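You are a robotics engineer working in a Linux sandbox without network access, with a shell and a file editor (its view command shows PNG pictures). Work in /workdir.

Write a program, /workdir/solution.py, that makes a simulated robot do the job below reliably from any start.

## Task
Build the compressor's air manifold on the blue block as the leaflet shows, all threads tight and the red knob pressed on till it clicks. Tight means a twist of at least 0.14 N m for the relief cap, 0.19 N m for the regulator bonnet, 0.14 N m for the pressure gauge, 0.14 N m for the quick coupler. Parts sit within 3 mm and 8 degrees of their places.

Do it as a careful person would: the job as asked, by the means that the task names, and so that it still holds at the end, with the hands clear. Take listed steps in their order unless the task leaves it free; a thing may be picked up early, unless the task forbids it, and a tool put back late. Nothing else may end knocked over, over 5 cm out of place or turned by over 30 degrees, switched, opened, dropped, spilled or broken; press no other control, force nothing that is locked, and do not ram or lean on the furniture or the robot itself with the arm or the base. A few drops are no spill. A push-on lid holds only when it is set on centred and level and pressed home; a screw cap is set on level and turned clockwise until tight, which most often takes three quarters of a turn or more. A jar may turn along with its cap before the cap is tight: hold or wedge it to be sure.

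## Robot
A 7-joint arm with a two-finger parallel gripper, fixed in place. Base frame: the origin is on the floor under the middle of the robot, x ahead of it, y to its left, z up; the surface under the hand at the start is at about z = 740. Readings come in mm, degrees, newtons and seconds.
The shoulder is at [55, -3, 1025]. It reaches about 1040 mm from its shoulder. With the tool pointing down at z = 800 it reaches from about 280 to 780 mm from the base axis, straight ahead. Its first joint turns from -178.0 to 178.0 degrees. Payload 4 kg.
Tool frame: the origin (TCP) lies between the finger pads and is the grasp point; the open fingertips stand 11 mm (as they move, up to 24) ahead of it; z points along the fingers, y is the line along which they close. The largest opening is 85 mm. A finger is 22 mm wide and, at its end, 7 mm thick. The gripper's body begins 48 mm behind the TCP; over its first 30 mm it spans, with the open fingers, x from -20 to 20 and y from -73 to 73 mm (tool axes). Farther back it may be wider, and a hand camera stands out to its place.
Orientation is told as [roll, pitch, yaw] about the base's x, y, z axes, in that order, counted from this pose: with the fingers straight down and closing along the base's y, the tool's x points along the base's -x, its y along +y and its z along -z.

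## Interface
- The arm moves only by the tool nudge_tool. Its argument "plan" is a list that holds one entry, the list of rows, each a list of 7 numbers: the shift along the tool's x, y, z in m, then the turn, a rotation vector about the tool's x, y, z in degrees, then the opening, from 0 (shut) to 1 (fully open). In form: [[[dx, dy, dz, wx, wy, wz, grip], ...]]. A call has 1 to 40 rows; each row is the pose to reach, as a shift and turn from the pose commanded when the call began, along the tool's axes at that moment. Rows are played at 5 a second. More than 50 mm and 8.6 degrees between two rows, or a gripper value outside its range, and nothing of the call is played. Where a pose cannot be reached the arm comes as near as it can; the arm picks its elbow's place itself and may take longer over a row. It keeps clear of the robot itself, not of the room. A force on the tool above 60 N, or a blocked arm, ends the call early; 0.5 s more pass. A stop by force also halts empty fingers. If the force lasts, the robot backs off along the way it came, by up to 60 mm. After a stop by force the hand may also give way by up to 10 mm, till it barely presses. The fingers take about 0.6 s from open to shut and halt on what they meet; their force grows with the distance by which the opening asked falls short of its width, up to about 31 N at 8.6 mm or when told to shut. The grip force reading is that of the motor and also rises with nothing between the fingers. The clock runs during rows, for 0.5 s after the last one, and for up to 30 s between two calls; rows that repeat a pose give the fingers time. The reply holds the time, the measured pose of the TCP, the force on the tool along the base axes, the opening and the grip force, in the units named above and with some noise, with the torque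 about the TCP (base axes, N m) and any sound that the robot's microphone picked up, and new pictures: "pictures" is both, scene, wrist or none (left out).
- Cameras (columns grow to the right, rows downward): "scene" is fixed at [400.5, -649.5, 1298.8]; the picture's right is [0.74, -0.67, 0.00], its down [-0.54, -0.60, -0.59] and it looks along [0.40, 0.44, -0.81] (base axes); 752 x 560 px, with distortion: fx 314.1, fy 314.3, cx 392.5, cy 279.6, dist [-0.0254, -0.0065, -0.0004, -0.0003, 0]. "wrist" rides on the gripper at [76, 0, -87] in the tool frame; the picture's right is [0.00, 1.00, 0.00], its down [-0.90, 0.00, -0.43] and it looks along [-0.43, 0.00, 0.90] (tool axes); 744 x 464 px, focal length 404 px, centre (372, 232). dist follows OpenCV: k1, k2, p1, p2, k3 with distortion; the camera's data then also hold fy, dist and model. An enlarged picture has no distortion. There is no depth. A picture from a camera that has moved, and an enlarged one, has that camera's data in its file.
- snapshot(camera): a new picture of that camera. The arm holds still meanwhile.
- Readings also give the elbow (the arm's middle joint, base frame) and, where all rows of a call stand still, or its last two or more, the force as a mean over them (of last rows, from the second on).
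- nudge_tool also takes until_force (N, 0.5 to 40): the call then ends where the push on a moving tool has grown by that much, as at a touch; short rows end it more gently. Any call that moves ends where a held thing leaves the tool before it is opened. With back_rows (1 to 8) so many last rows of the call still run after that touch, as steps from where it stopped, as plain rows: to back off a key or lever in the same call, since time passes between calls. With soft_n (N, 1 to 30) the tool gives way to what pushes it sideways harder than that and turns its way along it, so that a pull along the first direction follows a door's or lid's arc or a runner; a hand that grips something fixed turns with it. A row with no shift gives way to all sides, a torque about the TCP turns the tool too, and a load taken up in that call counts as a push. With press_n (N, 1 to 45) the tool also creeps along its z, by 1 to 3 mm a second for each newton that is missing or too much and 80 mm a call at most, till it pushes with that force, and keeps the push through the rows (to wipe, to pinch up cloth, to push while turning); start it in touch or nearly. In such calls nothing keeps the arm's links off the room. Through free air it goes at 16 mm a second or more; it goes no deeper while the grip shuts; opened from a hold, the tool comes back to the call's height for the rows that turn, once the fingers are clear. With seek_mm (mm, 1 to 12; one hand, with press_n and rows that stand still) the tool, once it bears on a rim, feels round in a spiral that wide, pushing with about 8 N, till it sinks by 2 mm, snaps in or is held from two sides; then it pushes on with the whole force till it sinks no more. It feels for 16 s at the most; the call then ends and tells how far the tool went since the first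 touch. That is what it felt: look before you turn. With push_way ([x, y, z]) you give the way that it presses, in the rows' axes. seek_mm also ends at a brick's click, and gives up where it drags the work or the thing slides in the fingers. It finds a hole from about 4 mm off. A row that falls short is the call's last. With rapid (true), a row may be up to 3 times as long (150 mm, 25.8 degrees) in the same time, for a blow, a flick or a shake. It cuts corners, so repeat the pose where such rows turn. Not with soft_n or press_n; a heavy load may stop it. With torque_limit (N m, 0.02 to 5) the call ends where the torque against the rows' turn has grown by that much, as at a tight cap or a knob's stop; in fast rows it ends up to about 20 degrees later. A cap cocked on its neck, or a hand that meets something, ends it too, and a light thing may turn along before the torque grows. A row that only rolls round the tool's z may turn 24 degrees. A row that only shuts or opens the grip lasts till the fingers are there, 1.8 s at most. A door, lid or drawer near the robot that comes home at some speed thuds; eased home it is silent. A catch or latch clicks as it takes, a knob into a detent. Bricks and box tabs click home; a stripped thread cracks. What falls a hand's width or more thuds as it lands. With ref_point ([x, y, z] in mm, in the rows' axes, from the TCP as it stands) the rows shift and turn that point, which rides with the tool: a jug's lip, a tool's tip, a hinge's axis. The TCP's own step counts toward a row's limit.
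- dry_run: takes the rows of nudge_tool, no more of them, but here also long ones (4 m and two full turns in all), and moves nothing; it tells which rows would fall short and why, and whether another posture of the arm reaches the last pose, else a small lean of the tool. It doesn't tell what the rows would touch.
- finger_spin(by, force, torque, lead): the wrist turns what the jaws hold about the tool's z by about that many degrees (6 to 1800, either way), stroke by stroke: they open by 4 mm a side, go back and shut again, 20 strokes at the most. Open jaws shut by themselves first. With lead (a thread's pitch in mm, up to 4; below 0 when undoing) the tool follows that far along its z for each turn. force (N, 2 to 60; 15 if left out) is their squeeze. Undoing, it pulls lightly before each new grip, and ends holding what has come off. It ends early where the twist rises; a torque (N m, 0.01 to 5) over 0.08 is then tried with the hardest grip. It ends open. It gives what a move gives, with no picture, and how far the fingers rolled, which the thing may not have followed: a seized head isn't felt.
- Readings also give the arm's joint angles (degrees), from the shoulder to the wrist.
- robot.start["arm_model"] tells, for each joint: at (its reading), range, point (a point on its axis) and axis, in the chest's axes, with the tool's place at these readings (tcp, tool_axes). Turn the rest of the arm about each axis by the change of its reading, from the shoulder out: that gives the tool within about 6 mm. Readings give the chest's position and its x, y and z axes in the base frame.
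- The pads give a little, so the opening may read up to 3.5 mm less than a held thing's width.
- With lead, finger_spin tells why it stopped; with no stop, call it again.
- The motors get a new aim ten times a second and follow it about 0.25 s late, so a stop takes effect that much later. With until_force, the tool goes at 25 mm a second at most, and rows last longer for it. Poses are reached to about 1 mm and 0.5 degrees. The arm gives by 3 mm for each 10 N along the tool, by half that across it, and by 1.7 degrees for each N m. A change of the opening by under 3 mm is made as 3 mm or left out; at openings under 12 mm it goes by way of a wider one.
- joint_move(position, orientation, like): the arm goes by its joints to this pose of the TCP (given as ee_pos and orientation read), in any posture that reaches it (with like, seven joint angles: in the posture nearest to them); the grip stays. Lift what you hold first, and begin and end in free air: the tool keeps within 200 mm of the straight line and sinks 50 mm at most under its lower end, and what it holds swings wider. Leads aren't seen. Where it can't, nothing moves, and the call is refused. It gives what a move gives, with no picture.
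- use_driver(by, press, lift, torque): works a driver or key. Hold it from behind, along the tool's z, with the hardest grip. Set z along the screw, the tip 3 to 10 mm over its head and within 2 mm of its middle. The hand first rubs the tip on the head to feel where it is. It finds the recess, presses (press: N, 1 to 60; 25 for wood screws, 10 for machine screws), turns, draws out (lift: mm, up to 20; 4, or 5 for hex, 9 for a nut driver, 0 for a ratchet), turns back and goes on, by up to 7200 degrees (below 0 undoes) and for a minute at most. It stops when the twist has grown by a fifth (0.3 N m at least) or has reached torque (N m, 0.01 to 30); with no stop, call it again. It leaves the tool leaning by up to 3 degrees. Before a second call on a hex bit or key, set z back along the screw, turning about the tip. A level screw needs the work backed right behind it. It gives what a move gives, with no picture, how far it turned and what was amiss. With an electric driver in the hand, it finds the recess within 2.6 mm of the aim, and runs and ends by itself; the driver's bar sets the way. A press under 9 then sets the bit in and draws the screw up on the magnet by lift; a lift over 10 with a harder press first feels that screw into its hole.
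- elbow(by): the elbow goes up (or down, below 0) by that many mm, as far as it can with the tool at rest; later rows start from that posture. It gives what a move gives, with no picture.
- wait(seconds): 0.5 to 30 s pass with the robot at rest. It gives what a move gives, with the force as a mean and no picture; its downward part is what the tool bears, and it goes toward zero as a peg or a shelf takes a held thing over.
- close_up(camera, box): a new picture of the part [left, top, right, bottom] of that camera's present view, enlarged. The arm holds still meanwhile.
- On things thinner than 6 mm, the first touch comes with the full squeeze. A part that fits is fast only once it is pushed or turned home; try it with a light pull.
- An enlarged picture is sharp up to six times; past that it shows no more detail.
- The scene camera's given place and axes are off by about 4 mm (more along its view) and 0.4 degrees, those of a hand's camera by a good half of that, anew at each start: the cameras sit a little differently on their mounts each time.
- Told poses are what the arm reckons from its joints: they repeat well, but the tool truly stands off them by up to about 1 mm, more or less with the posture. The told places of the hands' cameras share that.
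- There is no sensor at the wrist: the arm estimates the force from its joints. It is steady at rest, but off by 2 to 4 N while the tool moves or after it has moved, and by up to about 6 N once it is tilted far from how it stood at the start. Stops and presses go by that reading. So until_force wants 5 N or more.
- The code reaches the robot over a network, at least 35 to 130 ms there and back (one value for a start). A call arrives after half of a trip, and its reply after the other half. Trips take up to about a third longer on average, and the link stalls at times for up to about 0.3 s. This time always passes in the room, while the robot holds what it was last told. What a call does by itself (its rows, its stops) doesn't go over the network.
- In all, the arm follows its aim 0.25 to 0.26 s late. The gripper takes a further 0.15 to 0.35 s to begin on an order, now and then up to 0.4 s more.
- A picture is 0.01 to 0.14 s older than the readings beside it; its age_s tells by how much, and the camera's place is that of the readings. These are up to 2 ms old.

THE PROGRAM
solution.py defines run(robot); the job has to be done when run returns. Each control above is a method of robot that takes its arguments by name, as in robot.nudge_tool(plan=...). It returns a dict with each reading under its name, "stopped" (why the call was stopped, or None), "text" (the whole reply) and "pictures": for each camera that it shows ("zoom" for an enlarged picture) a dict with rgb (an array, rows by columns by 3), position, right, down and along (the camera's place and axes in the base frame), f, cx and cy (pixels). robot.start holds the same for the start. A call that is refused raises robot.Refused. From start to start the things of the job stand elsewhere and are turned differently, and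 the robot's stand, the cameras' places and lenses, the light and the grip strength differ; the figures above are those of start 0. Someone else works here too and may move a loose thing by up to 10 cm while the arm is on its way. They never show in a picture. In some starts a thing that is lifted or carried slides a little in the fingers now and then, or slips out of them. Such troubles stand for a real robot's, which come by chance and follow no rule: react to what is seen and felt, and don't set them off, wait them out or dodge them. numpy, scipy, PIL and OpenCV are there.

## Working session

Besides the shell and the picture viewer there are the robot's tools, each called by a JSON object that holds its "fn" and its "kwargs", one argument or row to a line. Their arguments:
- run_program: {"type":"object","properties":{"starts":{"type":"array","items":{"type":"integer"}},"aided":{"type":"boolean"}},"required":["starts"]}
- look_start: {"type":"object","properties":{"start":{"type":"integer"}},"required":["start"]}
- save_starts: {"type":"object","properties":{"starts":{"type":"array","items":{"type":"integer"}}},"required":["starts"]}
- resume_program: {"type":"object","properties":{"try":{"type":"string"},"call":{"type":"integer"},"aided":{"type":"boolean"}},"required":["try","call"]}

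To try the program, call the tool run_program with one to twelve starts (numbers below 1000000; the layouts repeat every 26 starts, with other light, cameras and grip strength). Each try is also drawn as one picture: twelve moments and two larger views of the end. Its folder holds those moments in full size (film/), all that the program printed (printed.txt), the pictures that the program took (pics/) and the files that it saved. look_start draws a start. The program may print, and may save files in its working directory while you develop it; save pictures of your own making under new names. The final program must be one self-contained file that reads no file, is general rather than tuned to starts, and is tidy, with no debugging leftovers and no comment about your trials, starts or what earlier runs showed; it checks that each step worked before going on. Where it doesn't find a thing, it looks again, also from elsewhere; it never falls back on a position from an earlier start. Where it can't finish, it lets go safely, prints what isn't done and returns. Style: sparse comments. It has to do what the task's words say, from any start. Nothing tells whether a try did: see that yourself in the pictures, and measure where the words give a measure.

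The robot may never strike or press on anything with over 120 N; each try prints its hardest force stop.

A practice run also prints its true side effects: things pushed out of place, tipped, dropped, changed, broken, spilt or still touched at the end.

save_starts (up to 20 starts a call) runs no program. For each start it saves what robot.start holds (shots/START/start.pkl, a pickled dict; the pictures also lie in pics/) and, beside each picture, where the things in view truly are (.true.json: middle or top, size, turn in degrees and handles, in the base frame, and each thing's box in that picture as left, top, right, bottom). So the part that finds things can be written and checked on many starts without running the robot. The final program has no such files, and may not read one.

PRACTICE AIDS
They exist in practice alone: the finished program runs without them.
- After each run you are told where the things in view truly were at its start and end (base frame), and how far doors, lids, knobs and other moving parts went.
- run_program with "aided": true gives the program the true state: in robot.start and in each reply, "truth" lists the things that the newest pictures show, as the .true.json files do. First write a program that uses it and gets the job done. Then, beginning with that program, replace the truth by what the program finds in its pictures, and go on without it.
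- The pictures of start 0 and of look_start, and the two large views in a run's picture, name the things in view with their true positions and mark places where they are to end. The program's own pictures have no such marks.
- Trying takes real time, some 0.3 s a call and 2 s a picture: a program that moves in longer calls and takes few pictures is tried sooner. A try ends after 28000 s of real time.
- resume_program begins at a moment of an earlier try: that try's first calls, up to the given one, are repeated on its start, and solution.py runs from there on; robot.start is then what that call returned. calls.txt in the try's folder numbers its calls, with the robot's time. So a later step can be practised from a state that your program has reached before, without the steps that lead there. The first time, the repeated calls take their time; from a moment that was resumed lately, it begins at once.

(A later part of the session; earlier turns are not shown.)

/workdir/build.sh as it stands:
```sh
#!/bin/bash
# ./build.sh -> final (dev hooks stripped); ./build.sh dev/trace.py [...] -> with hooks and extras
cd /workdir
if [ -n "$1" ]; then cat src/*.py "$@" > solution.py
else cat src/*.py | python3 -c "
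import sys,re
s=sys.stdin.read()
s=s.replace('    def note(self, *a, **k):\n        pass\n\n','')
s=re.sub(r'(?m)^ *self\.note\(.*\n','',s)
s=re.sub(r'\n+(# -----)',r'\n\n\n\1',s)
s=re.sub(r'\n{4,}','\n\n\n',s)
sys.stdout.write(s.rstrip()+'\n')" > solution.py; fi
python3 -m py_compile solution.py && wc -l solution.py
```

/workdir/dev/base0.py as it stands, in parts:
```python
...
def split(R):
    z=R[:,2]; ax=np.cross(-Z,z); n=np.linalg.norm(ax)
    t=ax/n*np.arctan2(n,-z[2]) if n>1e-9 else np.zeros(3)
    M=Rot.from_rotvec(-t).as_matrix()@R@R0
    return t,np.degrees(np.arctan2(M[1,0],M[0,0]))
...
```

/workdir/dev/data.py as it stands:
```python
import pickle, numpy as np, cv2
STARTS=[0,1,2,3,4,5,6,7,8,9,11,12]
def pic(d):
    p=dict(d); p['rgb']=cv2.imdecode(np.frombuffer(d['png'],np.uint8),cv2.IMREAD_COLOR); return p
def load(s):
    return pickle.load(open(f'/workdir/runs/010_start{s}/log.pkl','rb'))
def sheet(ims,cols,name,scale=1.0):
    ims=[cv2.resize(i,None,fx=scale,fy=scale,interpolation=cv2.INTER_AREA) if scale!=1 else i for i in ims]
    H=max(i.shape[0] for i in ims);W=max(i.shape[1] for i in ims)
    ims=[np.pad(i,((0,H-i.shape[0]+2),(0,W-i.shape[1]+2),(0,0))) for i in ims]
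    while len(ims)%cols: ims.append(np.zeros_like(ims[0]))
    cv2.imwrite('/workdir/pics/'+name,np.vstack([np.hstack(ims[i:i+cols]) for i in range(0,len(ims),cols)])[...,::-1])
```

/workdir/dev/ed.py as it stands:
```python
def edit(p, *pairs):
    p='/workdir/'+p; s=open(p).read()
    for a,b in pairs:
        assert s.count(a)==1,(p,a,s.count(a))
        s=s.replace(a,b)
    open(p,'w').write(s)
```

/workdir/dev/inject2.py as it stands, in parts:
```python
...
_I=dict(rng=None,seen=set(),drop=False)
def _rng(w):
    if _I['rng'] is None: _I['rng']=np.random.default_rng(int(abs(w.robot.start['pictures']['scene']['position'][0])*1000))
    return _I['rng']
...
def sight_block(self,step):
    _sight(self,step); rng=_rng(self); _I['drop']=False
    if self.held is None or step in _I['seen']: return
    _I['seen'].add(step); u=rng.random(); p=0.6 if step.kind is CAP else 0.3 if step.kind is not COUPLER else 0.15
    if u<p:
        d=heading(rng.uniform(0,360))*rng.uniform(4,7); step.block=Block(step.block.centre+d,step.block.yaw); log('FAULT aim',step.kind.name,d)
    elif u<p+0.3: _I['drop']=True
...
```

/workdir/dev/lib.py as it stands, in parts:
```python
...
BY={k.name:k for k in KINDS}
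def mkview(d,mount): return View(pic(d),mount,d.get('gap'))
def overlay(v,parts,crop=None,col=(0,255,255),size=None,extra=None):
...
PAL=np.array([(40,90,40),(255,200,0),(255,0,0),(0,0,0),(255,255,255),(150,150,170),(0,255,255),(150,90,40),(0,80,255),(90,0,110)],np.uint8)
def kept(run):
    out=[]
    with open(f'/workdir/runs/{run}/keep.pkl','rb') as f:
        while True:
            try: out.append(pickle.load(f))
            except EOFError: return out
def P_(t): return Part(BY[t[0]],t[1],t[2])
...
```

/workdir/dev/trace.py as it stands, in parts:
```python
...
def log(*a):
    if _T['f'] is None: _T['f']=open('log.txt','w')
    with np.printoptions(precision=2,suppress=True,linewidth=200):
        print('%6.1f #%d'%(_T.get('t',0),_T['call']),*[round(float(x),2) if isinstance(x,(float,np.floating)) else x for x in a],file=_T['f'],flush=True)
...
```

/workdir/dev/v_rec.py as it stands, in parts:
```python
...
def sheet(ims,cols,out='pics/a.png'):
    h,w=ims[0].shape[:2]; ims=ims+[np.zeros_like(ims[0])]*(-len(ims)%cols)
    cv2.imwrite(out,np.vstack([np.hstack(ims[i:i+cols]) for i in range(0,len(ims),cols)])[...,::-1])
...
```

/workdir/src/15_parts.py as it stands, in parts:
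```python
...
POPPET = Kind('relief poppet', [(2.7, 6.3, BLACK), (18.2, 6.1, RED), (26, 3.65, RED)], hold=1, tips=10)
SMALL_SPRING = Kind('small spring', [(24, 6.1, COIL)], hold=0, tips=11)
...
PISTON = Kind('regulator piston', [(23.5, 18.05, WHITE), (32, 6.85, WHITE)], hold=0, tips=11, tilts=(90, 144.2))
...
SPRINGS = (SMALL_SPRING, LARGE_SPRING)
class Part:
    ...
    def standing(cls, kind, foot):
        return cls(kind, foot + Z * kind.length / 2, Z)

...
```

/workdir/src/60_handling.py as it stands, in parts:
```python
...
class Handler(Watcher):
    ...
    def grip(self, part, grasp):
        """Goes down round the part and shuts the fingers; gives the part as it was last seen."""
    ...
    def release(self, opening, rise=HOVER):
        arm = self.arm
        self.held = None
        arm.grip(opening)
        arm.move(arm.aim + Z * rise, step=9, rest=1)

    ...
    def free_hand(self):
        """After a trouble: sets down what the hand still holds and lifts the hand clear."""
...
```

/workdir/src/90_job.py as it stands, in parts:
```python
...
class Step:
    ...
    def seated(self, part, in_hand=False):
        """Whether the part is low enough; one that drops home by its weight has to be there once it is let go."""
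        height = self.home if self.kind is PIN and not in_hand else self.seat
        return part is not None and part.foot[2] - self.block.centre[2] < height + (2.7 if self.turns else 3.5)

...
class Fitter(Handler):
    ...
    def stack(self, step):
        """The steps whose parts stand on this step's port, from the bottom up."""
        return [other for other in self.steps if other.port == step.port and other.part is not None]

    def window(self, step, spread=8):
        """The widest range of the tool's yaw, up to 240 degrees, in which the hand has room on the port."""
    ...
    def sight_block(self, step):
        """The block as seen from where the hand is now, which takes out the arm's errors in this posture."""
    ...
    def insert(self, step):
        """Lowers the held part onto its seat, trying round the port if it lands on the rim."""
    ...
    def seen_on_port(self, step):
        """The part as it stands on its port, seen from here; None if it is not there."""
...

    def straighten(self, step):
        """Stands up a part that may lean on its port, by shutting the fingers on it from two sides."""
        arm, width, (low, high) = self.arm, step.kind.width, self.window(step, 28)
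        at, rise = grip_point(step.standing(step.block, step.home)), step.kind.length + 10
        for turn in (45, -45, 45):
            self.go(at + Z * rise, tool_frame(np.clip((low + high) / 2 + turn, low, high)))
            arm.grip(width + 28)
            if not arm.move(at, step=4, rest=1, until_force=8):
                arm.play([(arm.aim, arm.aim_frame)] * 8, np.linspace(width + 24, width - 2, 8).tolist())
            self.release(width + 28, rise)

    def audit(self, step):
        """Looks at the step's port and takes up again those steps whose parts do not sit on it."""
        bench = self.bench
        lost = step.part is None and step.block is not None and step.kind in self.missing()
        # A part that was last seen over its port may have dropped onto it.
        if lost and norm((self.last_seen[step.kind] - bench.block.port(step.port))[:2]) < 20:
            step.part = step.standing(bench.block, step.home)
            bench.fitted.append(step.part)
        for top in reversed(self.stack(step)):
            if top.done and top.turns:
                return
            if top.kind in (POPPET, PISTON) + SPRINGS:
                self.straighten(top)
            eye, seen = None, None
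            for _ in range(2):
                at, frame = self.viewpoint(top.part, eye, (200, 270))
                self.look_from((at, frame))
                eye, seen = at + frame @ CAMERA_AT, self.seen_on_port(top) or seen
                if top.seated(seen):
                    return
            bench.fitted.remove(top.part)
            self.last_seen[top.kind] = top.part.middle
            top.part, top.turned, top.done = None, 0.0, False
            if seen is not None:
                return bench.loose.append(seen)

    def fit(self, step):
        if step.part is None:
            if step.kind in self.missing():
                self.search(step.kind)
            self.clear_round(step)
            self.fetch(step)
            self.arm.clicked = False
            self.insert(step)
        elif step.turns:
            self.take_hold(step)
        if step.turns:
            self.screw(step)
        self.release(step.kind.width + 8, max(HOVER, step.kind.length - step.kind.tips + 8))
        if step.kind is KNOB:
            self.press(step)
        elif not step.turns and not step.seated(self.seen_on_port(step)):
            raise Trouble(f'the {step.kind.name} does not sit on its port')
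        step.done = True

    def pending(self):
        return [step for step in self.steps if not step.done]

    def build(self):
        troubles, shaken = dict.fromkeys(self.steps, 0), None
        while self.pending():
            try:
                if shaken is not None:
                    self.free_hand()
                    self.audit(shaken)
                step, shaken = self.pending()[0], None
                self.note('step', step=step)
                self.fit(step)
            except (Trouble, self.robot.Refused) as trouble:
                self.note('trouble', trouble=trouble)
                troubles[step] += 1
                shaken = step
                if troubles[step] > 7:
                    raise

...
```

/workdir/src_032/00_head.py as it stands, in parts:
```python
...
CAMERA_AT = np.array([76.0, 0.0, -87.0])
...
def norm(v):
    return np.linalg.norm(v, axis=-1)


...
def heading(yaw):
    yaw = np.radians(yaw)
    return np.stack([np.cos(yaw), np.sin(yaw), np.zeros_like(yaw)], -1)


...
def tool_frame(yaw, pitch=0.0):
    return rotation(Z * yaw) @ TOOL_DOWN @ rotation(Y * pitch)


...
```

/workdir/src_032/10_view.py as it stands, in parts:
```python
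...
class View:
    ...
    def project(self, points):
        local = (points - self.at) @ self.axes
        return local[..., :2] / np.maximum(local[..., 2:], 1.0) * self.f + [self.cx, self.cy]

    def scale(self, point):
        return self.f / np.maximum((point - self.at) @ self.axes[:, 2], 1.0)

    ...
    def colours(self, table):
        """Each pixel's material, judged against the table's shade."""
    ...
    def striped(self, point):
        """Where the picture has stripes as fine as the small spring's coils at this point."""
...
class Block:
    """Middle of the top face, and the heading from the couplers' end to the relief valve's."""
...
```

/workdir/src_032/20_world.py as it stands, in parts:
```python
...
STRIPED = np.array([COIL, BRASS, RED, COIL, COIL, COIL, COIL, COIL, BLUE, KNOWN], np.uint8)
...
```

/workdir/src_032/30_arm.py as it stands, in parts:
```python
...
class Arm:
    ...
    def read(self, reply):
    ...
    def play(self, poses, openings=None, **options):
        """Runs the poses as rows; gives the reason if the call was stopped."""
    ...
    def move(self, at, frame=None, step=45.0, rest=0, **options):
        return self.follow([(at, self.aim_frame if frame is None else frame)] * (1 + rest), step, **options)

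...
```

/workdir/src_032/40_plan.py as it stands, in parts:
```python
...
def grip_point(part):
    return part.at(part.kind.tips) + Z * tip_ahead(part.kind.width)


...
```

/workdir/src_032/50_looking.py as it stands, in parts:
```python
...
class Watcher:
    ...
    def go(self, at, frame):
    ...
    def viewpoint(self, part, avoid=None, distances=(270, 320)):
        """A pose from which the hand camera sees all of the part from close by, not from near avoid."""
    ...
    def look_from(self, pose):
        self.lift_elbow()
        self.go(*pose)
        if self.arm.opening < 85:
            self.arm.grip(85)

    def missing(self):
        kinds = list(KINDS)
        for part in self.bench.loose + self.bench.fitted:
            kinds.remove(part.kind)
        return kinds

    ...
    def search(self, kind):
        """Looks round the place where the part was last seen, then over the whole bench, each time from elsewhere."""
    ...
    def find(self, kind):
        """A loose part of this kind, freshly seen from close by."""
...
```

```bash
cd /workdir/dev && cat > v_port2.py <<'E'
from lib import *
ims=[]
for run,lo,hi in (('038_start3',100,230),('038_start2',160,352)):
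  for k in kept(run):
    if lo<=k['call']<=hi and (k['tag']=='on_port' or (k['tag']=='hover' and k['call']in(178,))):
        v=mkview(k['view'],k['state']['mount'])
        if k['tag']=='on_port':
            n,port,home=k['step']; b=Block(k['block'],k['state']['block'][1]); p=Part.standing(BY[n],b.port(port)+Z*home)
        else: p=P_(k['part'])
        a=overlay(v,[p],crop=30,size=250) if k['tag']=='hover' else None
        c=v.project(p.middle); h=30*v.scale(p.middle); kk=125/h; M=np.array([[kk,0,125-kk*c[0]],[0,kk,125-kk*c[1]]])
        im=cv2.warpAffine(v.rgb,M,(250,250)) if a is None else a
        col=v.colours(k['state']['shade']); 
        if p.kind is SMALL_SPRING: col=np.where(v.striped(p.middle),STRIPED[col],col)
        cv2.putText(im,f"{run[-2:]} {k['call']}",(3,14),0,.5,(255,255,0))
        ims.append(np.vstack([im,cv2.warpAffine(PAL[col],M,(250,250))]))
sheet(ims,6,'a.png')
E
python3 v_port2.py
```

```text
(no output)
```

View /workdir/pics/a.png

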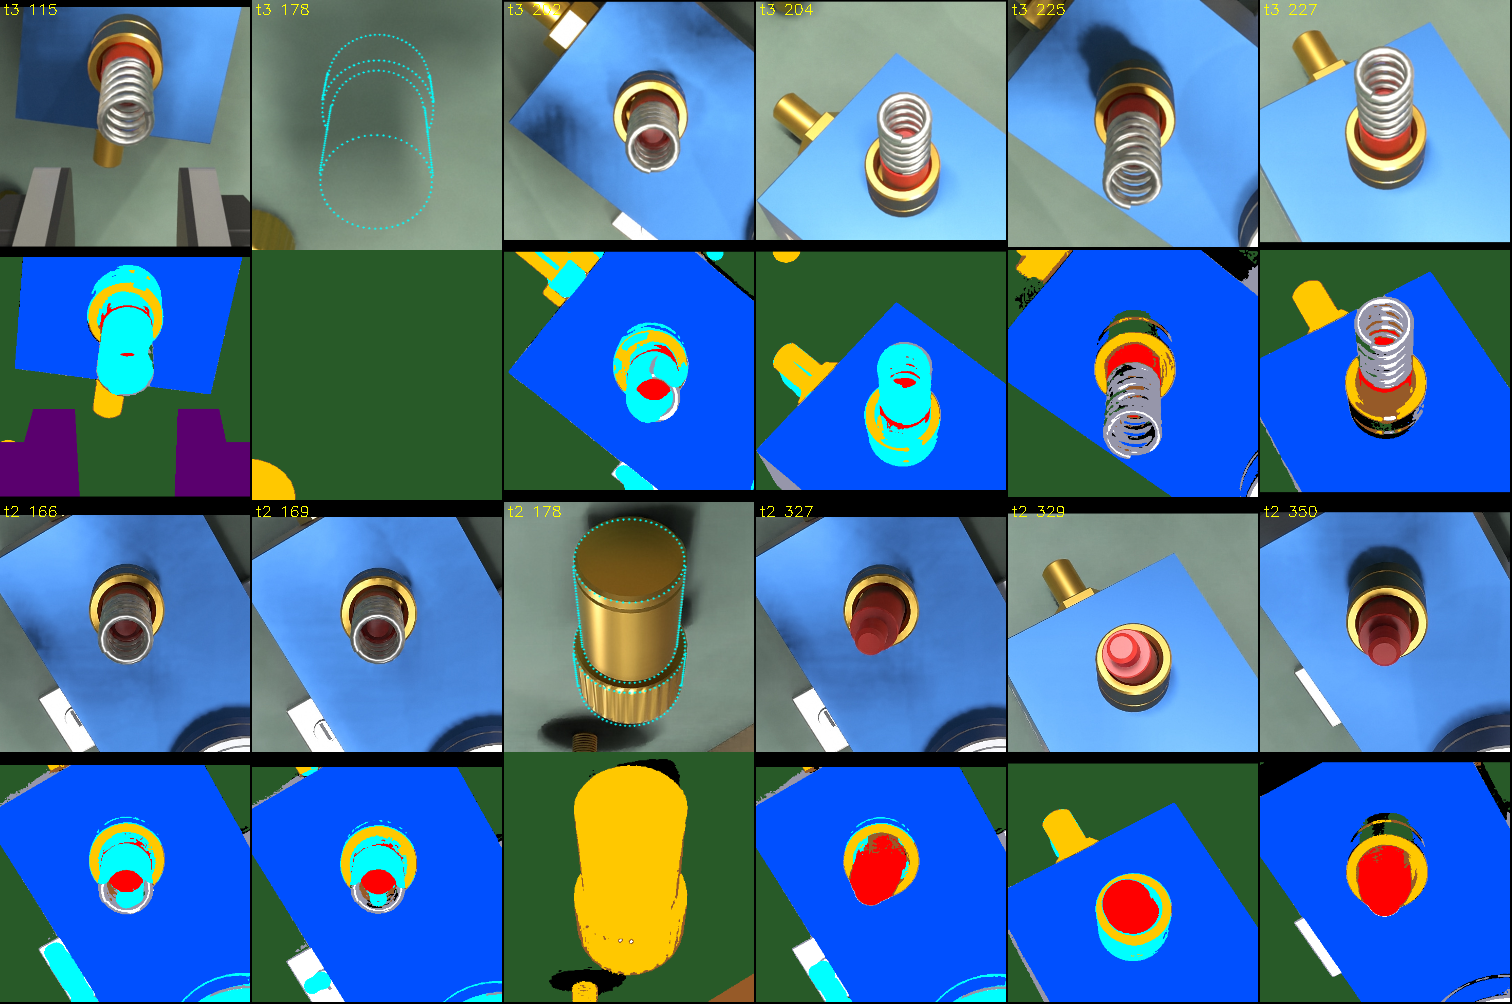

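```bash
cd /workdir/dev && python3 - <<'E'
from lib import *
import re,glob,collections
for k in kept('038_start2'):
    if 214<=k['call']<=356:
        t=[(t['name'],t['centre'],t['tilt']) for t in k['truth'] if t['name'] in('small spring','relief cap')]
        print(k['call'],k['tag'],t)
S=collections.defaultdict(list)
for f in glob.glob('/workdir/runs/0[23]*/log.txt'):
    for l in open(f):
        m=re.search(r'on_port ([a-z ]+) \[([^\]]*)\] (.*)',l)
        if m:
            v=np.array(m.group(2).split(),float)
            if len(v)!=12: continue
            aided=any(x in f for x in ('020_','022_','026_','031_','038_'))
            if not aided: continue
            S[m.group(1),m.group(3)!='[]'].append((v[2::3].max(),f.split('/')[-2],l.split()[1]))
for k in sorted(S):
    v=sorted(S[k]); print(k,len(v),[ (round(float(a),2),b[:3]+b[9:],c) for a,b,c in (v[:5] if k[1] else v[::-1][:4])])
E
```

```text
214 sight [('small spring', [605.0, 92.0, 812.0], 0), ('relief cap', [605.0, 92.0, 867.0], 0)]
215 held [('small spring', [605.0, 92.0, 812.0], 0), ('relief cap', [605.0, 92.0, 867.0], 0)]
223 insert [('small spring', [601.0, 90.0, 812.0], 7), ('relief cap', [600.0, 90.0, 817.0], 0)]
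225 held [('small spring', [601.0, 90.0, 812.0], 8), ('relief cap', [600.0, 90.0, 821.0], 0)]
232 insert [('small spring', [602.0, 90.0, 812.0], 7), ('relief cap', [602.0, 90.0, 817.0], 0)]
234 held [('small spring', [602.0, 90.0, 812.0], 7), ('relief cap', [601.0, 90.0, 821.0], 0)]
241 insert [('small spring', [600.0, 90.0, 812.0], 9), ('relief cap', [600.0, 90.0, 817.0], 0)]
243 held [('small spring', [599.0, 90.0, 813.0], 9), ('relief cap', [599.0, 90.0, 821.0], 0)]
250 insert [('small spring', [601.0, 91.0, 812.0], 7), ('relief cap', [600.0, 91.0, 817.0], 0)]
252 held [('small spring', [601.0, 91.0, 812.0], 8), ('relief cap', [600.0, 91.0, 821.0], 0)]
259 insert [('small spring', [601.0, 91.0, 812.0], 8), ('relief cap', [600.0, 90.0, 817.0], 0)]
261 held [('small spring', [600.0, 91.0, 812.0], 9), ('relief cap', [600.0, 90.0, 821.0], 0)]
268 insert [('small spring', [602.0, 91.0, 812.0], 6), ('relief cap', [601.0, 91.0, 817.0], 0)]
270 held [('small spring', [603.0, 91.0, 812.0], 4), ('relief cap', [602.0, 90.0, 821.0], 0)]
277 insert [('small spring', [600.0, 91.0, 812.0], 10), ('relief cap', [599.0, 91.0, 817.0], 1)]
279 held [('small spring', [600.0, 92.0, 812.0], 10), ('relief cap', [599.0, 91.0, 821.0], 1)]
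286 insert [('small spring', [601.0, 93.0, 812.0], 8), ('relief cap', [600.0, 93.0, 817.0], 0)]
288 held [('small spring', [599.0, 93.0, 816.0], 8), ('relief cap', [599.0, 93.0, 821.0], 0)]
295 insert [('small spring', [600.0, 90.0, 812.0], 10), ('relief cap', [600.0, 89.0, 817.0], 1)]
296 trouble [('small spring', [599.0, 89.0, 816.0], 7), ('relief cap', [599.0, 89.0, 821.0], 0)]
299 held [('small spring', [453.0, -63.0, 777.0], 0), ('relief cap', [455.0, -63.0, 783.0], 0)]
327 on_port [('small spring', [454.0, -63.0, 752.0], 0), ('relief cap', [455.0, -63.0, 765.0], 0)]
329 on_port [('small spring', [454.0, -63.0, 752.0], 0), ('relief cap', [455.0, -63.0, 765.0], 0)]
350 on_port [('small spring', [454.0, -63.0, 752.0], 0), ('relief cap', [455.0, -63.0, 765.0], 0)]
354 stock [('small spring', [454.0, -63.0, 752.0], 0), ('relief cap', [455.0, -63.0, 765.0], 0)]
('large spring', True) 65 [(0.87, '02236', '#410'), (0.98, '0386', '#1061'), (1.19, '0386', '#870'), (1.23, '0387', '#645'), (1.25, '0386', '#867')]
('pressure gauge', True) 2 [(1.61, '038126', '#990'), (1.62, '0380', '#1050')]
('quick coupler', True) 9 [(1.02, '0380', '#1452'), (1.21, '0385', '#898'), (1.21, '0389', '#1419'), (1.27, '03811', '#1107'), (1.28, '0384', '#1005')]
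('regulator bonnet', True) 3 [(1.52, '0388', '#537'), (1.66, '0384', '#618'), (1.67, '0380', '#805')]
('regulator knob', True) 7 [(1.78, '0381', '#656'), (1.78, '0384', '#740'), (1.81, '03811', '#723'), (1.83, '0385', '#579'), (1.84, '0386', '#1180')]
('regulator piston', True) 67 [(1.19, '02233', '#293'), (1.19, '0262', '#416'), (1.2, '0312', '#290'), (1.23, '0381', '#425'), (1.25, '0388', '#412')]
('relief cap', True) 2 [(1.5, '0389', '#316'), (1.56, '0384', '#265')]
('relief poppet', True) 111 [(-0.01, '02037', '#392'), (0.24, '0383', '#409'), (0.25, '02037', '#394'), (0.28, '0383', '#227'), (0.37, '0383', '#225')]
('small spring', False) 2 [(-0.33, '0382', '#329'), (-0.43, '0382', '#327')]
('small spring', True) 82 [(0.27, '0383', '#202'), (0.45, '0383', '#204'), (0.68, '02037', '#388'), (0.71, '02037', '#390'), (0.76, '0383', '#115')]
('valve pin', True) 58 [(1.23, '0380', '#509'), (1.27, '02230', '#298'), (1.29, '02028', '#288'), (1.3, '02026', '#305'), (1.3, '02255', '#256')]
```

```bash
cd /workdir && python3 - <<'E'
import sys; sys.path.insert(0,'dev')
from ed import edit
s=open('src/90_job.py').read()
a=s.index('    def straighten(self, step):'); b=s.index('    def fit(self, step):')
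s=s[:a]+'''    def straighten(self, step):
        """Stands up a part that may lean on its port, by shutting the fingers on it from two sides."""
        arm, width, (low, high) = self.arm, step.kind.width, self.window(step, 28)
        rise = step.kind.length + 10
        for turn in (45, -45, 45):
            frame = tool_frame(np.clip((low + high) / 2 + turn, low, high))
            self.go(grip_point(step.part) + Z * rise, frame)
            arm.grip(width + 28)
            self.sight_block(step)
            if not arm.move(grip_point(step.standing(step.block, step.home)), step=4, rest=1, until_force=8):
                arm.play([(arm.aim, frame)] * 8, np.linspace(width + 24, width - 2, 8).tolist())
            self.release(width + 28, rise)

    def audit(self):
        """Looks at the next step's port and takes up again those steps whose parts do not sit on it."""
        bench, step = self.bench, self.pending()[0]
        begun = step.block is not None
        if begun and step.part is None and step.kind in self.missing():
            # A part that was last seen over its port may have dropped onto it.
            if norm((self.last_seen[step.kind] - bench.block.port(step.port))[:2]) < 20:
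                step.part = step.standing(bench.block, step.home)
                bench.fitted.append(step.part)
        for top in reversed(self.stack(step)):
            if top.done and top.turns:
                return
            if begun and top.kind in (POPPET, PISTON) + SPRINGS:
                self.straighten(top)
            eye, seen = None, None
            for _ in range(2):
                at, frame = self.viewpoint(top.part, eye, (200, 270))
                self.look_from((at, frame))
                self.sight_block(top)
                eye, seen = at + frame @ CAMERA_AT, self.seen_on_port(top) or seen
                if top.seated(seen):
                    return
            bench.fitted.remove(top.part)
            self.last_seen[top.kind] = top.part.middle
            top.part, top.turned, top.done = None, 0.0, False
            if seen is not None:
                return bench.loose.append(seen)
            # Unless this part turns up elsewhere, it may still hide the one under it.
            self.find(top.kind)

'''+s[b:]
open('src/90_job.py','w').write(s)
edit('src/90_job.py',
('''        troubles, shaken = dict.fromkeys(self.steps, 0), None
        while self.pending():
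            try:
                if shaken is not None:
                    self.free_hand()
                    self.audit(shaken)
                step, shaken = self.pending()[0], None
''','''        troubles, shaken = dict.fromkeys(self.steps, 0), False
        while self.pending():
            try:
                if shaken:
                    self.free_hand()
                    self.audit()
                step, shaken = self.pending()[0], False
'''),('                shaken = step\n','                shaken = True\n'))
edit('dev/inject2.py',
("d=heading(rng.uniform(0,360))*rng.uniform(4,7); step.block=Block(step.block.centre+d,step.block.yaw)","d=heading(rng.uniform(0,360))*rng.uniform(4,7); _I['true']=step.block; step.block=Block(step.block.centre+d,step.block.yaw)"),
("int(abs(w.robot.start['pictures']['scene']['position'][0])*1000))","int(abs(np.sum(w.robot.start['pictures']['scene']['position']))*1000)+1)"))
E
./build.sh dev/trace.py dev/inject2.py
```

```text
2129 solution.py
```

{"fn": "run_program", "kwargs": {
  "starts": [3,13,14,15,16,17,18,19,20,21,23,24],
  "aided": true
}}

```text
start 3: the program ran to its end; ended at 2155 s after 1497 calls; force stops 0; side effects: none; picture: runs/039_start3/film.png
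truly, at the start (base frame, mm): relief poppet middle [677.0, -259.0, 753.0], turned -143.0 degrees; small spring middle [727.0, 6.0, 776.0], turned -157.0 degrees; valve pin middle [639.0, -24.0, 755.0], turned -178.0 degrees; regulator piston middle [566.0, 104.0, 756.0], turned 72.0 degrees; large spring middle [725.0, -130.0, 780.0], turned 180.0 degrees; relief cap middle [780.0, 103.0, 753.0], turned 79.0 degrees; regulator bonnet middle [744.0, -277.0, 763.0], turned -79.0 degrees; regulator knob middle [726.0, -561.0, 752.0], turned 121.0 degrees; pressure gauge middle [617.0, -448.0, 760.0], turned 87.0 degrees; quick coupler middle [688.0, -407.0, 752.0], turned -91.0 degrees; quick coupler middle [541.0, -526.0, 752.0], turned 165.0 degrees
truly, at the end (base frame, mm): relief cap middle [605.0, -108.0, 804.0], turned 14.0 degrees; regulator bonnet middle [605.0, -174.0, 816.0], turned 50.0 degrees; regulator knob middle [605.0, -174.0, 855.0], turned 91.0 degrees; pressure gauge middle [605.0, -250.0, 787.0], turned 134.0 degrees; quick coupler middle [605.0, -310.0, 791.0], turned -39.0 degrees; quick coupler middle [605.0, -360.0, 791.0], turned -54.0 degrees

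start 13: the program ran to its end; ended at 2551 s after 1635 calls; force stops 0; side effects: none; picture: runs/039_start13/film.png
truly, at the start (base frame, mm): relief poppet middle [686.0, -10.0, 753.0], turned 20.0 degrees; small spring middle [715.0, 100.0, 776.0], turned -178.0 degrees; valve pin middle [447.0, 147.0, 755.0], turned 84.0 degrees; regulator piston middle [538.0, 152.0, 756.0], turned -164.0 degrees; large spring middle [735.0, -8.0, 780.0], turned 180.0 degrees; relief cap middle [648.0, 203.0, 753.0], turned 75.0 degrees; regulator bonnet middle [613.0, -444.0, 763.0], turned -91.0 degrees; regulator knob middle [509.0, -236.0, 752.0], turned 163.0 degrees; pressure gauge middle [542.0, -2.0, 760.0], turned -47.0 degrees; quick coupler middle [616.0, -313.0, 752.0], turned 98.0 degrees; quick coupler middle [584.0, -536.0, 752.0], turned -73.0 degrees
truly, at the end (base frame, mm): relief cap middle [605.0, -8.0, 804.0], turned -9.0 degrees; regulator bonnet middle [605.0, -74.0, 816.0], turned 56.0 degrees; regulator knob middle [605.0, -74.0, 855.0], turned 164.0 degrees; pressure gauge middle [605.0, -150.0, 787.0], turned -83.0 degrees; quick coupler middle [605.0, -210.0, 791.0], turned -125.0 degrees; quick coupler middle [605.0, -260.0, 791.0], turned -134.0 degrees

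start 14: the program ran to its end; ended at 2190 s after 1492 calls; force stops 0; side effects: none; picture: runs/039_start14/film.png
truly, at the start (base frame, mm): relief poppet middle [530.0, 153.0, 753.0], turned 81.0 degrees; small spring middle [733.0, 289.0, 776.0], turned -162.0 degrees; valve pin middle [493.0, 345.0, 755.0], turned -90.0 degrees; regulator piston middle [681.0, 89.0, 756.0], turned -53.0 degrees; large spring middle [726.0, 187.0, 780.0], turned -174.0 degrees; relief cap middle [649.0, 469.0, 753.0], turned 61.0 degrees; regulator bonnet middle [473.0, -101.0, 763.0], turned 75.0 degrees; regulator knob middle [844.0, -216.0, 752.0], turned 152.0 degrees; pressure gauge middle [721.0, 86.0, 761.0], turned -180.0 degrees; quick coupler middle [681.0, 130.0, 752.0], turned -27.0 degrees; quick coupler middle [536.0, -114.0, 752.0], turned -84.0 degrees
truly, at the end (base frame, mm): relief cap middle [605.0, 192.0, 804.0], turned -26.0 degrees; regulator bonnet middle [605.0, 126.0, 816.0], turned 166.0 degrees; regulator knob middle [605.0, 126.0, 855.0], turned 94.0 degrees; pressure gauge middle [605.0, 50.0, 787.0], turned -92.0 degrees; quick coupler middle [605.0, -60.0, 791.0], turned 130.0 degrees; quick coupler middle [605.0, -10.0, 791.0], turned -16.0 degrees

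start 15: the program ran to its end; ended at 2165 s after 1474 calls; force stops 0; side effects: none; picture: runs/039_start15/film.png
truly, at the start (base frame, mm): relief poppet middle [700.0, -65.0, 753.0], turned -179.0 degrees; small spring middle [721.0, 167.0, 776.0], turned 155.0 degrees; valve pin middle [771.0, 287.0, 755.0], turned 61.0 degrees; regulator piston middle [705.0, 328.0, 756.0], turned -87.0 degrees; large spring middle [733.0, 114.0, 780.0], turned -178.0 degrees; relief cap middle [551.0, 97.0, 753.0], turned -115.0 degrees; regulator bonnet middle [675.0, -185.0, 763.0], turned -83.0 degrees; regulator knob middle [780.0, -224.0, 752.0], turned 149.0 degrees; pressure gauge middle [555.0, -267.0, 760.0], turned -89.0 degrees; quick coupler middle [755.0, -99.0, 752.0], turned -18.0 degrees; quick coupler middle [691.0, -361.0, 752.0], turned -8.0 degrees; long slat middle [525.0, -545.0, 751.0], turned -90.0 degrees; long slat middle [581.0, -545.0, 751.0], turned -90.0 degrees; long slat middle [637.0, -545.0, 751.0], turned -90.0 degrees; beech dowel middle [770.0, -470.0, 811.0], turned 180.0 degrees; beech dowel middle [770.0, -510.0, 811.0], turned 180.0 degrees
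truly, at the end (base frame, mm): relief cap middle [605.0, 92.0, 804.0], turned 37.0 degrees; regulator bonnet middle [605.0, 26.0, 816.0], turned 164.0 degrees; regulator knob middle [605.0, 26.0, 855.0], turned 66.0 degrees; pressure gauge middle [605.0, -50.0, 787.0], turned -65.0 degrees; quick coupler middle [605.0, -110.0, 791.0], turned -85.0 degrees; quick coupler middle [605.0, -160.0, 791.0], turned -172.0 degrees

start 16: the program ran to its end; ended at 1811 s after 1110 calls; force stops 0; side effects: none; picture: runs/039_start16/film.png
truly, at the start (base frame, mm): relief poppet middle [653.0, 171.0, 753.0], turned -15.0 degrees; small spring middle [729.0, 59.0, 776.0], turned -172.0 degrees; valve pin middle [603.0, 228.0, 755.0], turned 58.0 degrees; regulator piston middle [673.0, -75.0, 756.0], turned -163.0 degrees; large spring middle [725.0, -80.0, 780.0], turned 180.0 degrees; relief cap middle [614.0, 19.0, 753.0], turned -117.0 degrees; regulator bonnet middle [471.0, -409.0, 763.0], turned -156.0 degrees; regulator knob middle [738.0, -165.0, 752.0], turned 31.0 degrees; pressure gauge middle [559.0, -558.0, 760.0], turned -164.0 degrees; quick coupler middle [730.0, -527.0, 752.0], turned -63.0 degrees; quick coupler middle [555.0, -176.0, 752.0], turned 71.0 degrees
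truly, at the end (base frame, mm): relief cap middle [605.0, -58.0, 804.0], turned -130.0 degrees; regulator bonnet middle [605.0, -124.0, 816.0], turned -113.0 degrees; regulator knob middle [605.0, -124.0, 855.0], turned 25.0 degrees; pressure gauge middle [605.0, -200.0, 787.0], turned 58.0 degrees; quick coupler middle [605.0, -310.0, 791.0], turned 77.0 degrees; quick coupler middle [605.0, -260.0, 791.0], turned -100.0 degrees

start 17: the program ran to its end; ended at 2257 s after 1482 calls; force stops 0; side effects: none; picture: runs/039_start17/film.png
truly, at the start (base frame, mm): relief poppet middle [765.0, -24.0, 753.0], turned -24.0 degrees; small spring middle [716.0, 168.0, 776.0], turned -161.0 degrees; valve pin middle [474.0, 20.0, 755.0], turned 36.0 degrees; regulator piston middle [683.0, 288.0, 756.0], turned -133.0 degrees; large spring middle [719.0, 65.0, 780.0], turned 179.0 degrees; relief cap middle [533.0, -40.0, 753.0], turned 11.0 degrees; regulator bonnet middle [724.0, -462.0, 763.0], turned -17.0 degrees; regulator knob middle [663.0, -308.0, 752.0], turned -133.0 degrees; pressure gauge middle [662.0, -18.0, 760.0], turned -139.0 degrees; quick coupler middle [564.0, -442.0, 752.0], turned -154.0 degrees; quick coupler middle [541.0, -163.0, 753.0], turned 80.0 degrees
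truly, at the end (base frame, mm): relief cap middle [605.0, 42.0, 804.0], turned -151.0 degrees; regulator bonnet middle [605.0, -24.0, 816.0], turned 98.0 degrees; regulator knob middle [605.0, -24.0, 855.0], turned -141.0 degrees; pressure gauge middle [605.0, -100.0, 787.0], turned 135.0 degrees; quick coupler middle [605.0, -210.0, 791.0], turned -65.0 degrees; quick coupler middle [605.0, -160.0, 791.0], turned -69.0 degrees

start 18: the program ran to its end; ended at 2321 s after 1547 calls; force stops 0; side effects: none; picture: runs/039_start18/film.png
truly, at the start (base frame, mm): relief poppet middle [660.0, 43.0, 753.0], turned -26.0 degrees; small spring middle [736.0, 138.0, 776.0], turned 179.0 degrees; valve pin middle [681.0, -172.0, 755.0], turned 170.0 degrees; regulator piston middle [794.0, 167.0, 756.0], turned -130.0 degrees; large spring middle [725.0, -30.0, 780.0], turned 180.0 degrees; relief cap middle [472.0, 22.0, 753.0], turned 48.0 degrees; regulator bonnet middle [548.0, -96.0, 762.0], turned 44.0 degrees; regulator knob middle [557.0, -368.0, 752.0], turned 42.0 degrees; pressure gauge middle [601.0, -486.0, 760.0], turned 61.0 degrees; quick coupler middle [559.0, -169.0, 752.0], turned -14.0 degrees; quick coupler middle [748.0, -488.0, 752.0], turned -166.0 degrees
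truly, at the end (base frame, mm): relief cap middle [605.0, -8.0, 804.0], turned 165.0 degrees; regulator bonnet middle [605.0, -74.0, 816.0], turned -58.0 degrees; regulator knob middle [605.0, -74.0, 855.0], turned 42.0 degrees; pressure gauge middle [605.0, -150.0, 787.0], turned 34.0 degrees; quick coupler middle [605.0, -210.0, 791.0], turned -47.0 degrees; quick coupler middle [605.0, -260.0, 791.0], turned -31.0 degrees

start 19: the program ran to its end; ended at 1673 s after 1090 calls; force stops 0; side effects: none; picture: runs/039_start19/film.png
truly, at the start (base frame, mm): relief poppet middle [616.0, 257.0, 753.0], turned 47.0 degrees; small spring middle [737.0, 317.0, 776.0], turned 174.0 degrees; valve pin middle [686.0, 312.0, 755.0], turned 52.0 degrees; regulator piston middle [654.0, 408.0, 756.0], turned 44.0 degrees; large spring middle [723.0, 194.0, 780.0], turned -173.0 degrees; relief cap middle [545.0, 375.0, 753.0], turned -85.0 degrees; regulator bonnet middle [645.0, -194.0, 763.0], turned 21.0 degrees; regulator knob middle [446.0, -56.0, 752.0], turned -49.0 degrees; pressure gauge middle [749.0, -276.0, 760.0], turned 12.0 degrees; quick coupler middle [755.0, 85.0, 752.0], turned 62.0 degrees; quick coupler middle [720.0, 34.0, 752.0], turned 62.0 degrees
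truly, at the end (base frame, mm): relief cap middle [605.0, 192.0, 804.0], turned -88.0 degrees; regulator bonnet middle [605.0, 126.0, 816.0], turned -96.0 degrees; regulator knob middle [605.0, 126.0, 855.0], turned -53.0 degrees; pressure gauge middle [605.0, 50.0, 787.0], turned -11.0 degrees; quick coupler middle [605.0, -60.0, 791.0], turned -111.0 degrees; quick coupler middle [605.0, -10.0, 791.0], turned -105.0 degrees

start 20: the program ran to its end; ended at 2044 s after 1366 calls; force stops 0; side effects: none; picture: runs/039_start20/film.png
truly, at the start (base frame, mm): relief poppet middle [545.0, 117.0, 753.0], turned -155.0 degrees; small spring middle [727.0, 277.0, 776.0], turned -169.0 degrees; valve pin middle [532.0, 202.0, 755.0], turned 173.0 degrees; regulator piston middle [556.0, 49.0, 756.0], turned -10.0 degrees; large spring middle [718.0, 186.0, 780.0], turned 178.0 degrees; relief cap middle [768.0, 330.0, 753.0], turned 0.0 degrees; regulator bonnet middle [500.0, -27.0, 763.0], turned 83.0 degrees; regulator knob middle [472.0, -165.0, 752.0], turned -172.0 degrees; pressure gauge middle [743.0, 82.0, 760.0], turned -62.0 degrees; quick coupler middle [705.0, 21.0, 752.0], turned 98.0 degrees; quick coupler middle [656.0, -100.0, 752.0], turned 0.0 degrees
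truly, at the end (base frame, mm): relief cap middle [605.0, 192.0, 804.0], turned -97.0 degrees; regulator bonnet middle [605.0, 126.0, 816.0], turned -3.0 degrees; regulator knob middle [605.0, 126.0, 855.0], turned -175.0 degrees; pressure gauge middle [605.0, 50.0, 787.0], turned -114.0 degrees; quick coupler middle [605.0, -10.0, 791.0], turned -66.0 degrees; quick coupler middle [605.0, -60.0, 791.0], turned -54.0 degrees

start 21: the program ran to its end; ended at 1348 s after 845 calls; force stops 0; side effects: none; picture: runs/039_start21/film.png
truly, at the start (base frame, mm): relief poppet middle [549.0, 125.0, 753.0], turned -118.0 degrees; small spring middle [730.0, 19.0, 776.0], turned -164.0 degrees; valve pin middle [746.0, 175.0, 755.0], turned -41.0 degrees; regulator piston middle [564.0, 62.0, 756.0], turned 66.0 degrees; large spring middle [733.0, -58.0, 780.0], turned 176.0 degrees; relief cap middle [633.0, 270.0, 753.0], turned 52.0 degrees; regulator bonnet middle [397.0, -472.0, 763.0], turned -153.0 degrees; regulator knob middle [555.0, -178.0, 752.0], turned 119.0 degrees; pressure gauge middle [661.0, -250.0, 760.0], turned 101.0 degrees; quick coupler middle [722.0, -179.0, 752.0], turned -69.0 degrees; quick coupler middle [755.0, -491.0, 752.0], turned -148.0 degrees
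truly, at the end (base frame, mm): relief cap middle [605.0, -58.0, 804.0], turned -88.0 degrees; regulator bonnet middle [605.0, -124.0, 816.0], turned -109.0 degrees; regulator knob middle [605.0, -124.0, 855.0], turned 119.0 degrees; pressure gauge middle [605.0, -200.0, 787.0], turned 72.0 degrees; quick coupler middle [605.0, -260.0, 791.0], turned 101.0 degrees; quick coupler middle [841.0, -483.0, 753.0], turned -122.0 degrees
Trouble: there is no way to take the quick coupler.
Not done: quick coupler

start 23: the program ran to its end; ended at 2193 s after 1474 calls; force stops 0; side effects: none; picture: runs/039_start23/film.png
truly, at the start (base frame, mm): relief poppet middle [629.0, 178.0, 753.0], turned -101.0 degrees; small spring middle [766.0, 275.0, 776.0], turned -162.0 degrees; valve pin middle [591.0, 69.0, 755.0], turned -168.0 degrees; regulator piston middle [577.0, 7.0, 756.0], turned -44.0 degrees; large spring middle [769.0, 180.0, 780.0], turned 171.0 degrees; relief cap middle [700.0, 150.0, 753.0], turned -93.0 degrees; regulator bonnet middle [690.0, -174.0, 763.0], turned 25.0 degrees; regulator knob middle [527.0, -110.0, 752.0], turned 82.0 degrees; pressure gauge middle [710.0, 3.0, 760.0], turned 57.0 degrees; quick coupler middle [695.0, -333.0, 752.0], turned 154.0 degrees; quick coupler middle [648.0, -267.0, 752.0], turned -106.0 degrees; long slat middle [575.0, -495.0, 751.0], turned -90.0 degrees; long slat middle [631.0, -495.0, 751.0], turned -90.0 degrees; long slat middle [687.0, -495.0, 751.0], turned -90.0 degrees; beech dowel middle [820.0, -420.0, 811.0], turned 180.0 degrees; long slat middle [743.0, -495.0, 751.0], turned -90.0 degrees
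truly, at the end (base frame, mm): valve pin middle [657.0, 70.0, 791.0], turned -166.0 degrees; regulator piston middle [577.0, 7.0, 756.0], turned -44.0 degrees; large spring middle [769.0, 180.0, 780.0], turned 171.0 degrees; relief cap middle [655.0, 142.0, 804.0], turned 176.0 degrees; regulator bonnet middle [690.0, -174.0, 763.0], turned 25.0 degrees; regulator knob middle [527.0, -110.0, 752.0], turned 82.0 degrees; pressure gauge middle [710.0, 3.0, 760.0], turned 57.0 degrees; quick coupler middle [648.0, -267.0, 752.0], turned -106.0 degrees
Trouble: the valve pin is nowhere to be seen.
Not done: valve pin, regulator piston, large spring, regulator bonnet, regulator knob, pressure gauge, quick coupler, quick coupler

start 24: the program ran to its end; ended at 2085 s after 1394 calls; force stops 0; side effects: none; picture: runs/039_start24/film.png
truly, at the start (base frame, mm): relief poppet middle [647.0, -63.0, 753.0], turned -159.0 degrees; small spring middle [725.0, 45.0, 776.0], turned -174.0 degrees; valve pin middle [650.0, -160.0, 755.0], turned 95.0 degrees; regulator piston middle [513.0, -133.0, 756.0], turned -17.0 degrees; large spring middle [725.0, -35.0, 780.0], turned 170.0 degrees; relief cap middle [773.0, -97.0, 753.0], turned 47.0 degrees; regulator bonnet middle [545.0, -246.0, 763.0], turned 56.0 degrees; regulator knob middle [578.0, -504.0, 752.0], turned -21.0 degrees; pressure gauge middle [538.0, -375.0, 760.0], turned -146.0 degrees; quick coupler middle [713.0, -527.0, 752.0], turned 64.0 degrees; quick coupler middle [641.0, -575.0, 752.0], turned -170.0 degrees
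truly, at the end (base frame, mm): relief cap middle [605.0, -58.0, 804.0], turned -97.0 degrees; regulator bonnet middle [605.0, -124.0, 816.0], turned -33.0 degrees; regulator knob middle [605.0, -124.0, 855.0], turned 46.0 degrees; pressure gauge middle [605.0, -200.0, 787.0], turned 164.0 degrees; quick coupler middle [605.0, -260.0, 791.0], turned -56.0 degrees; quick coupler middle [605.0, -310.0, 791.0], turned -11.0 degrees
```

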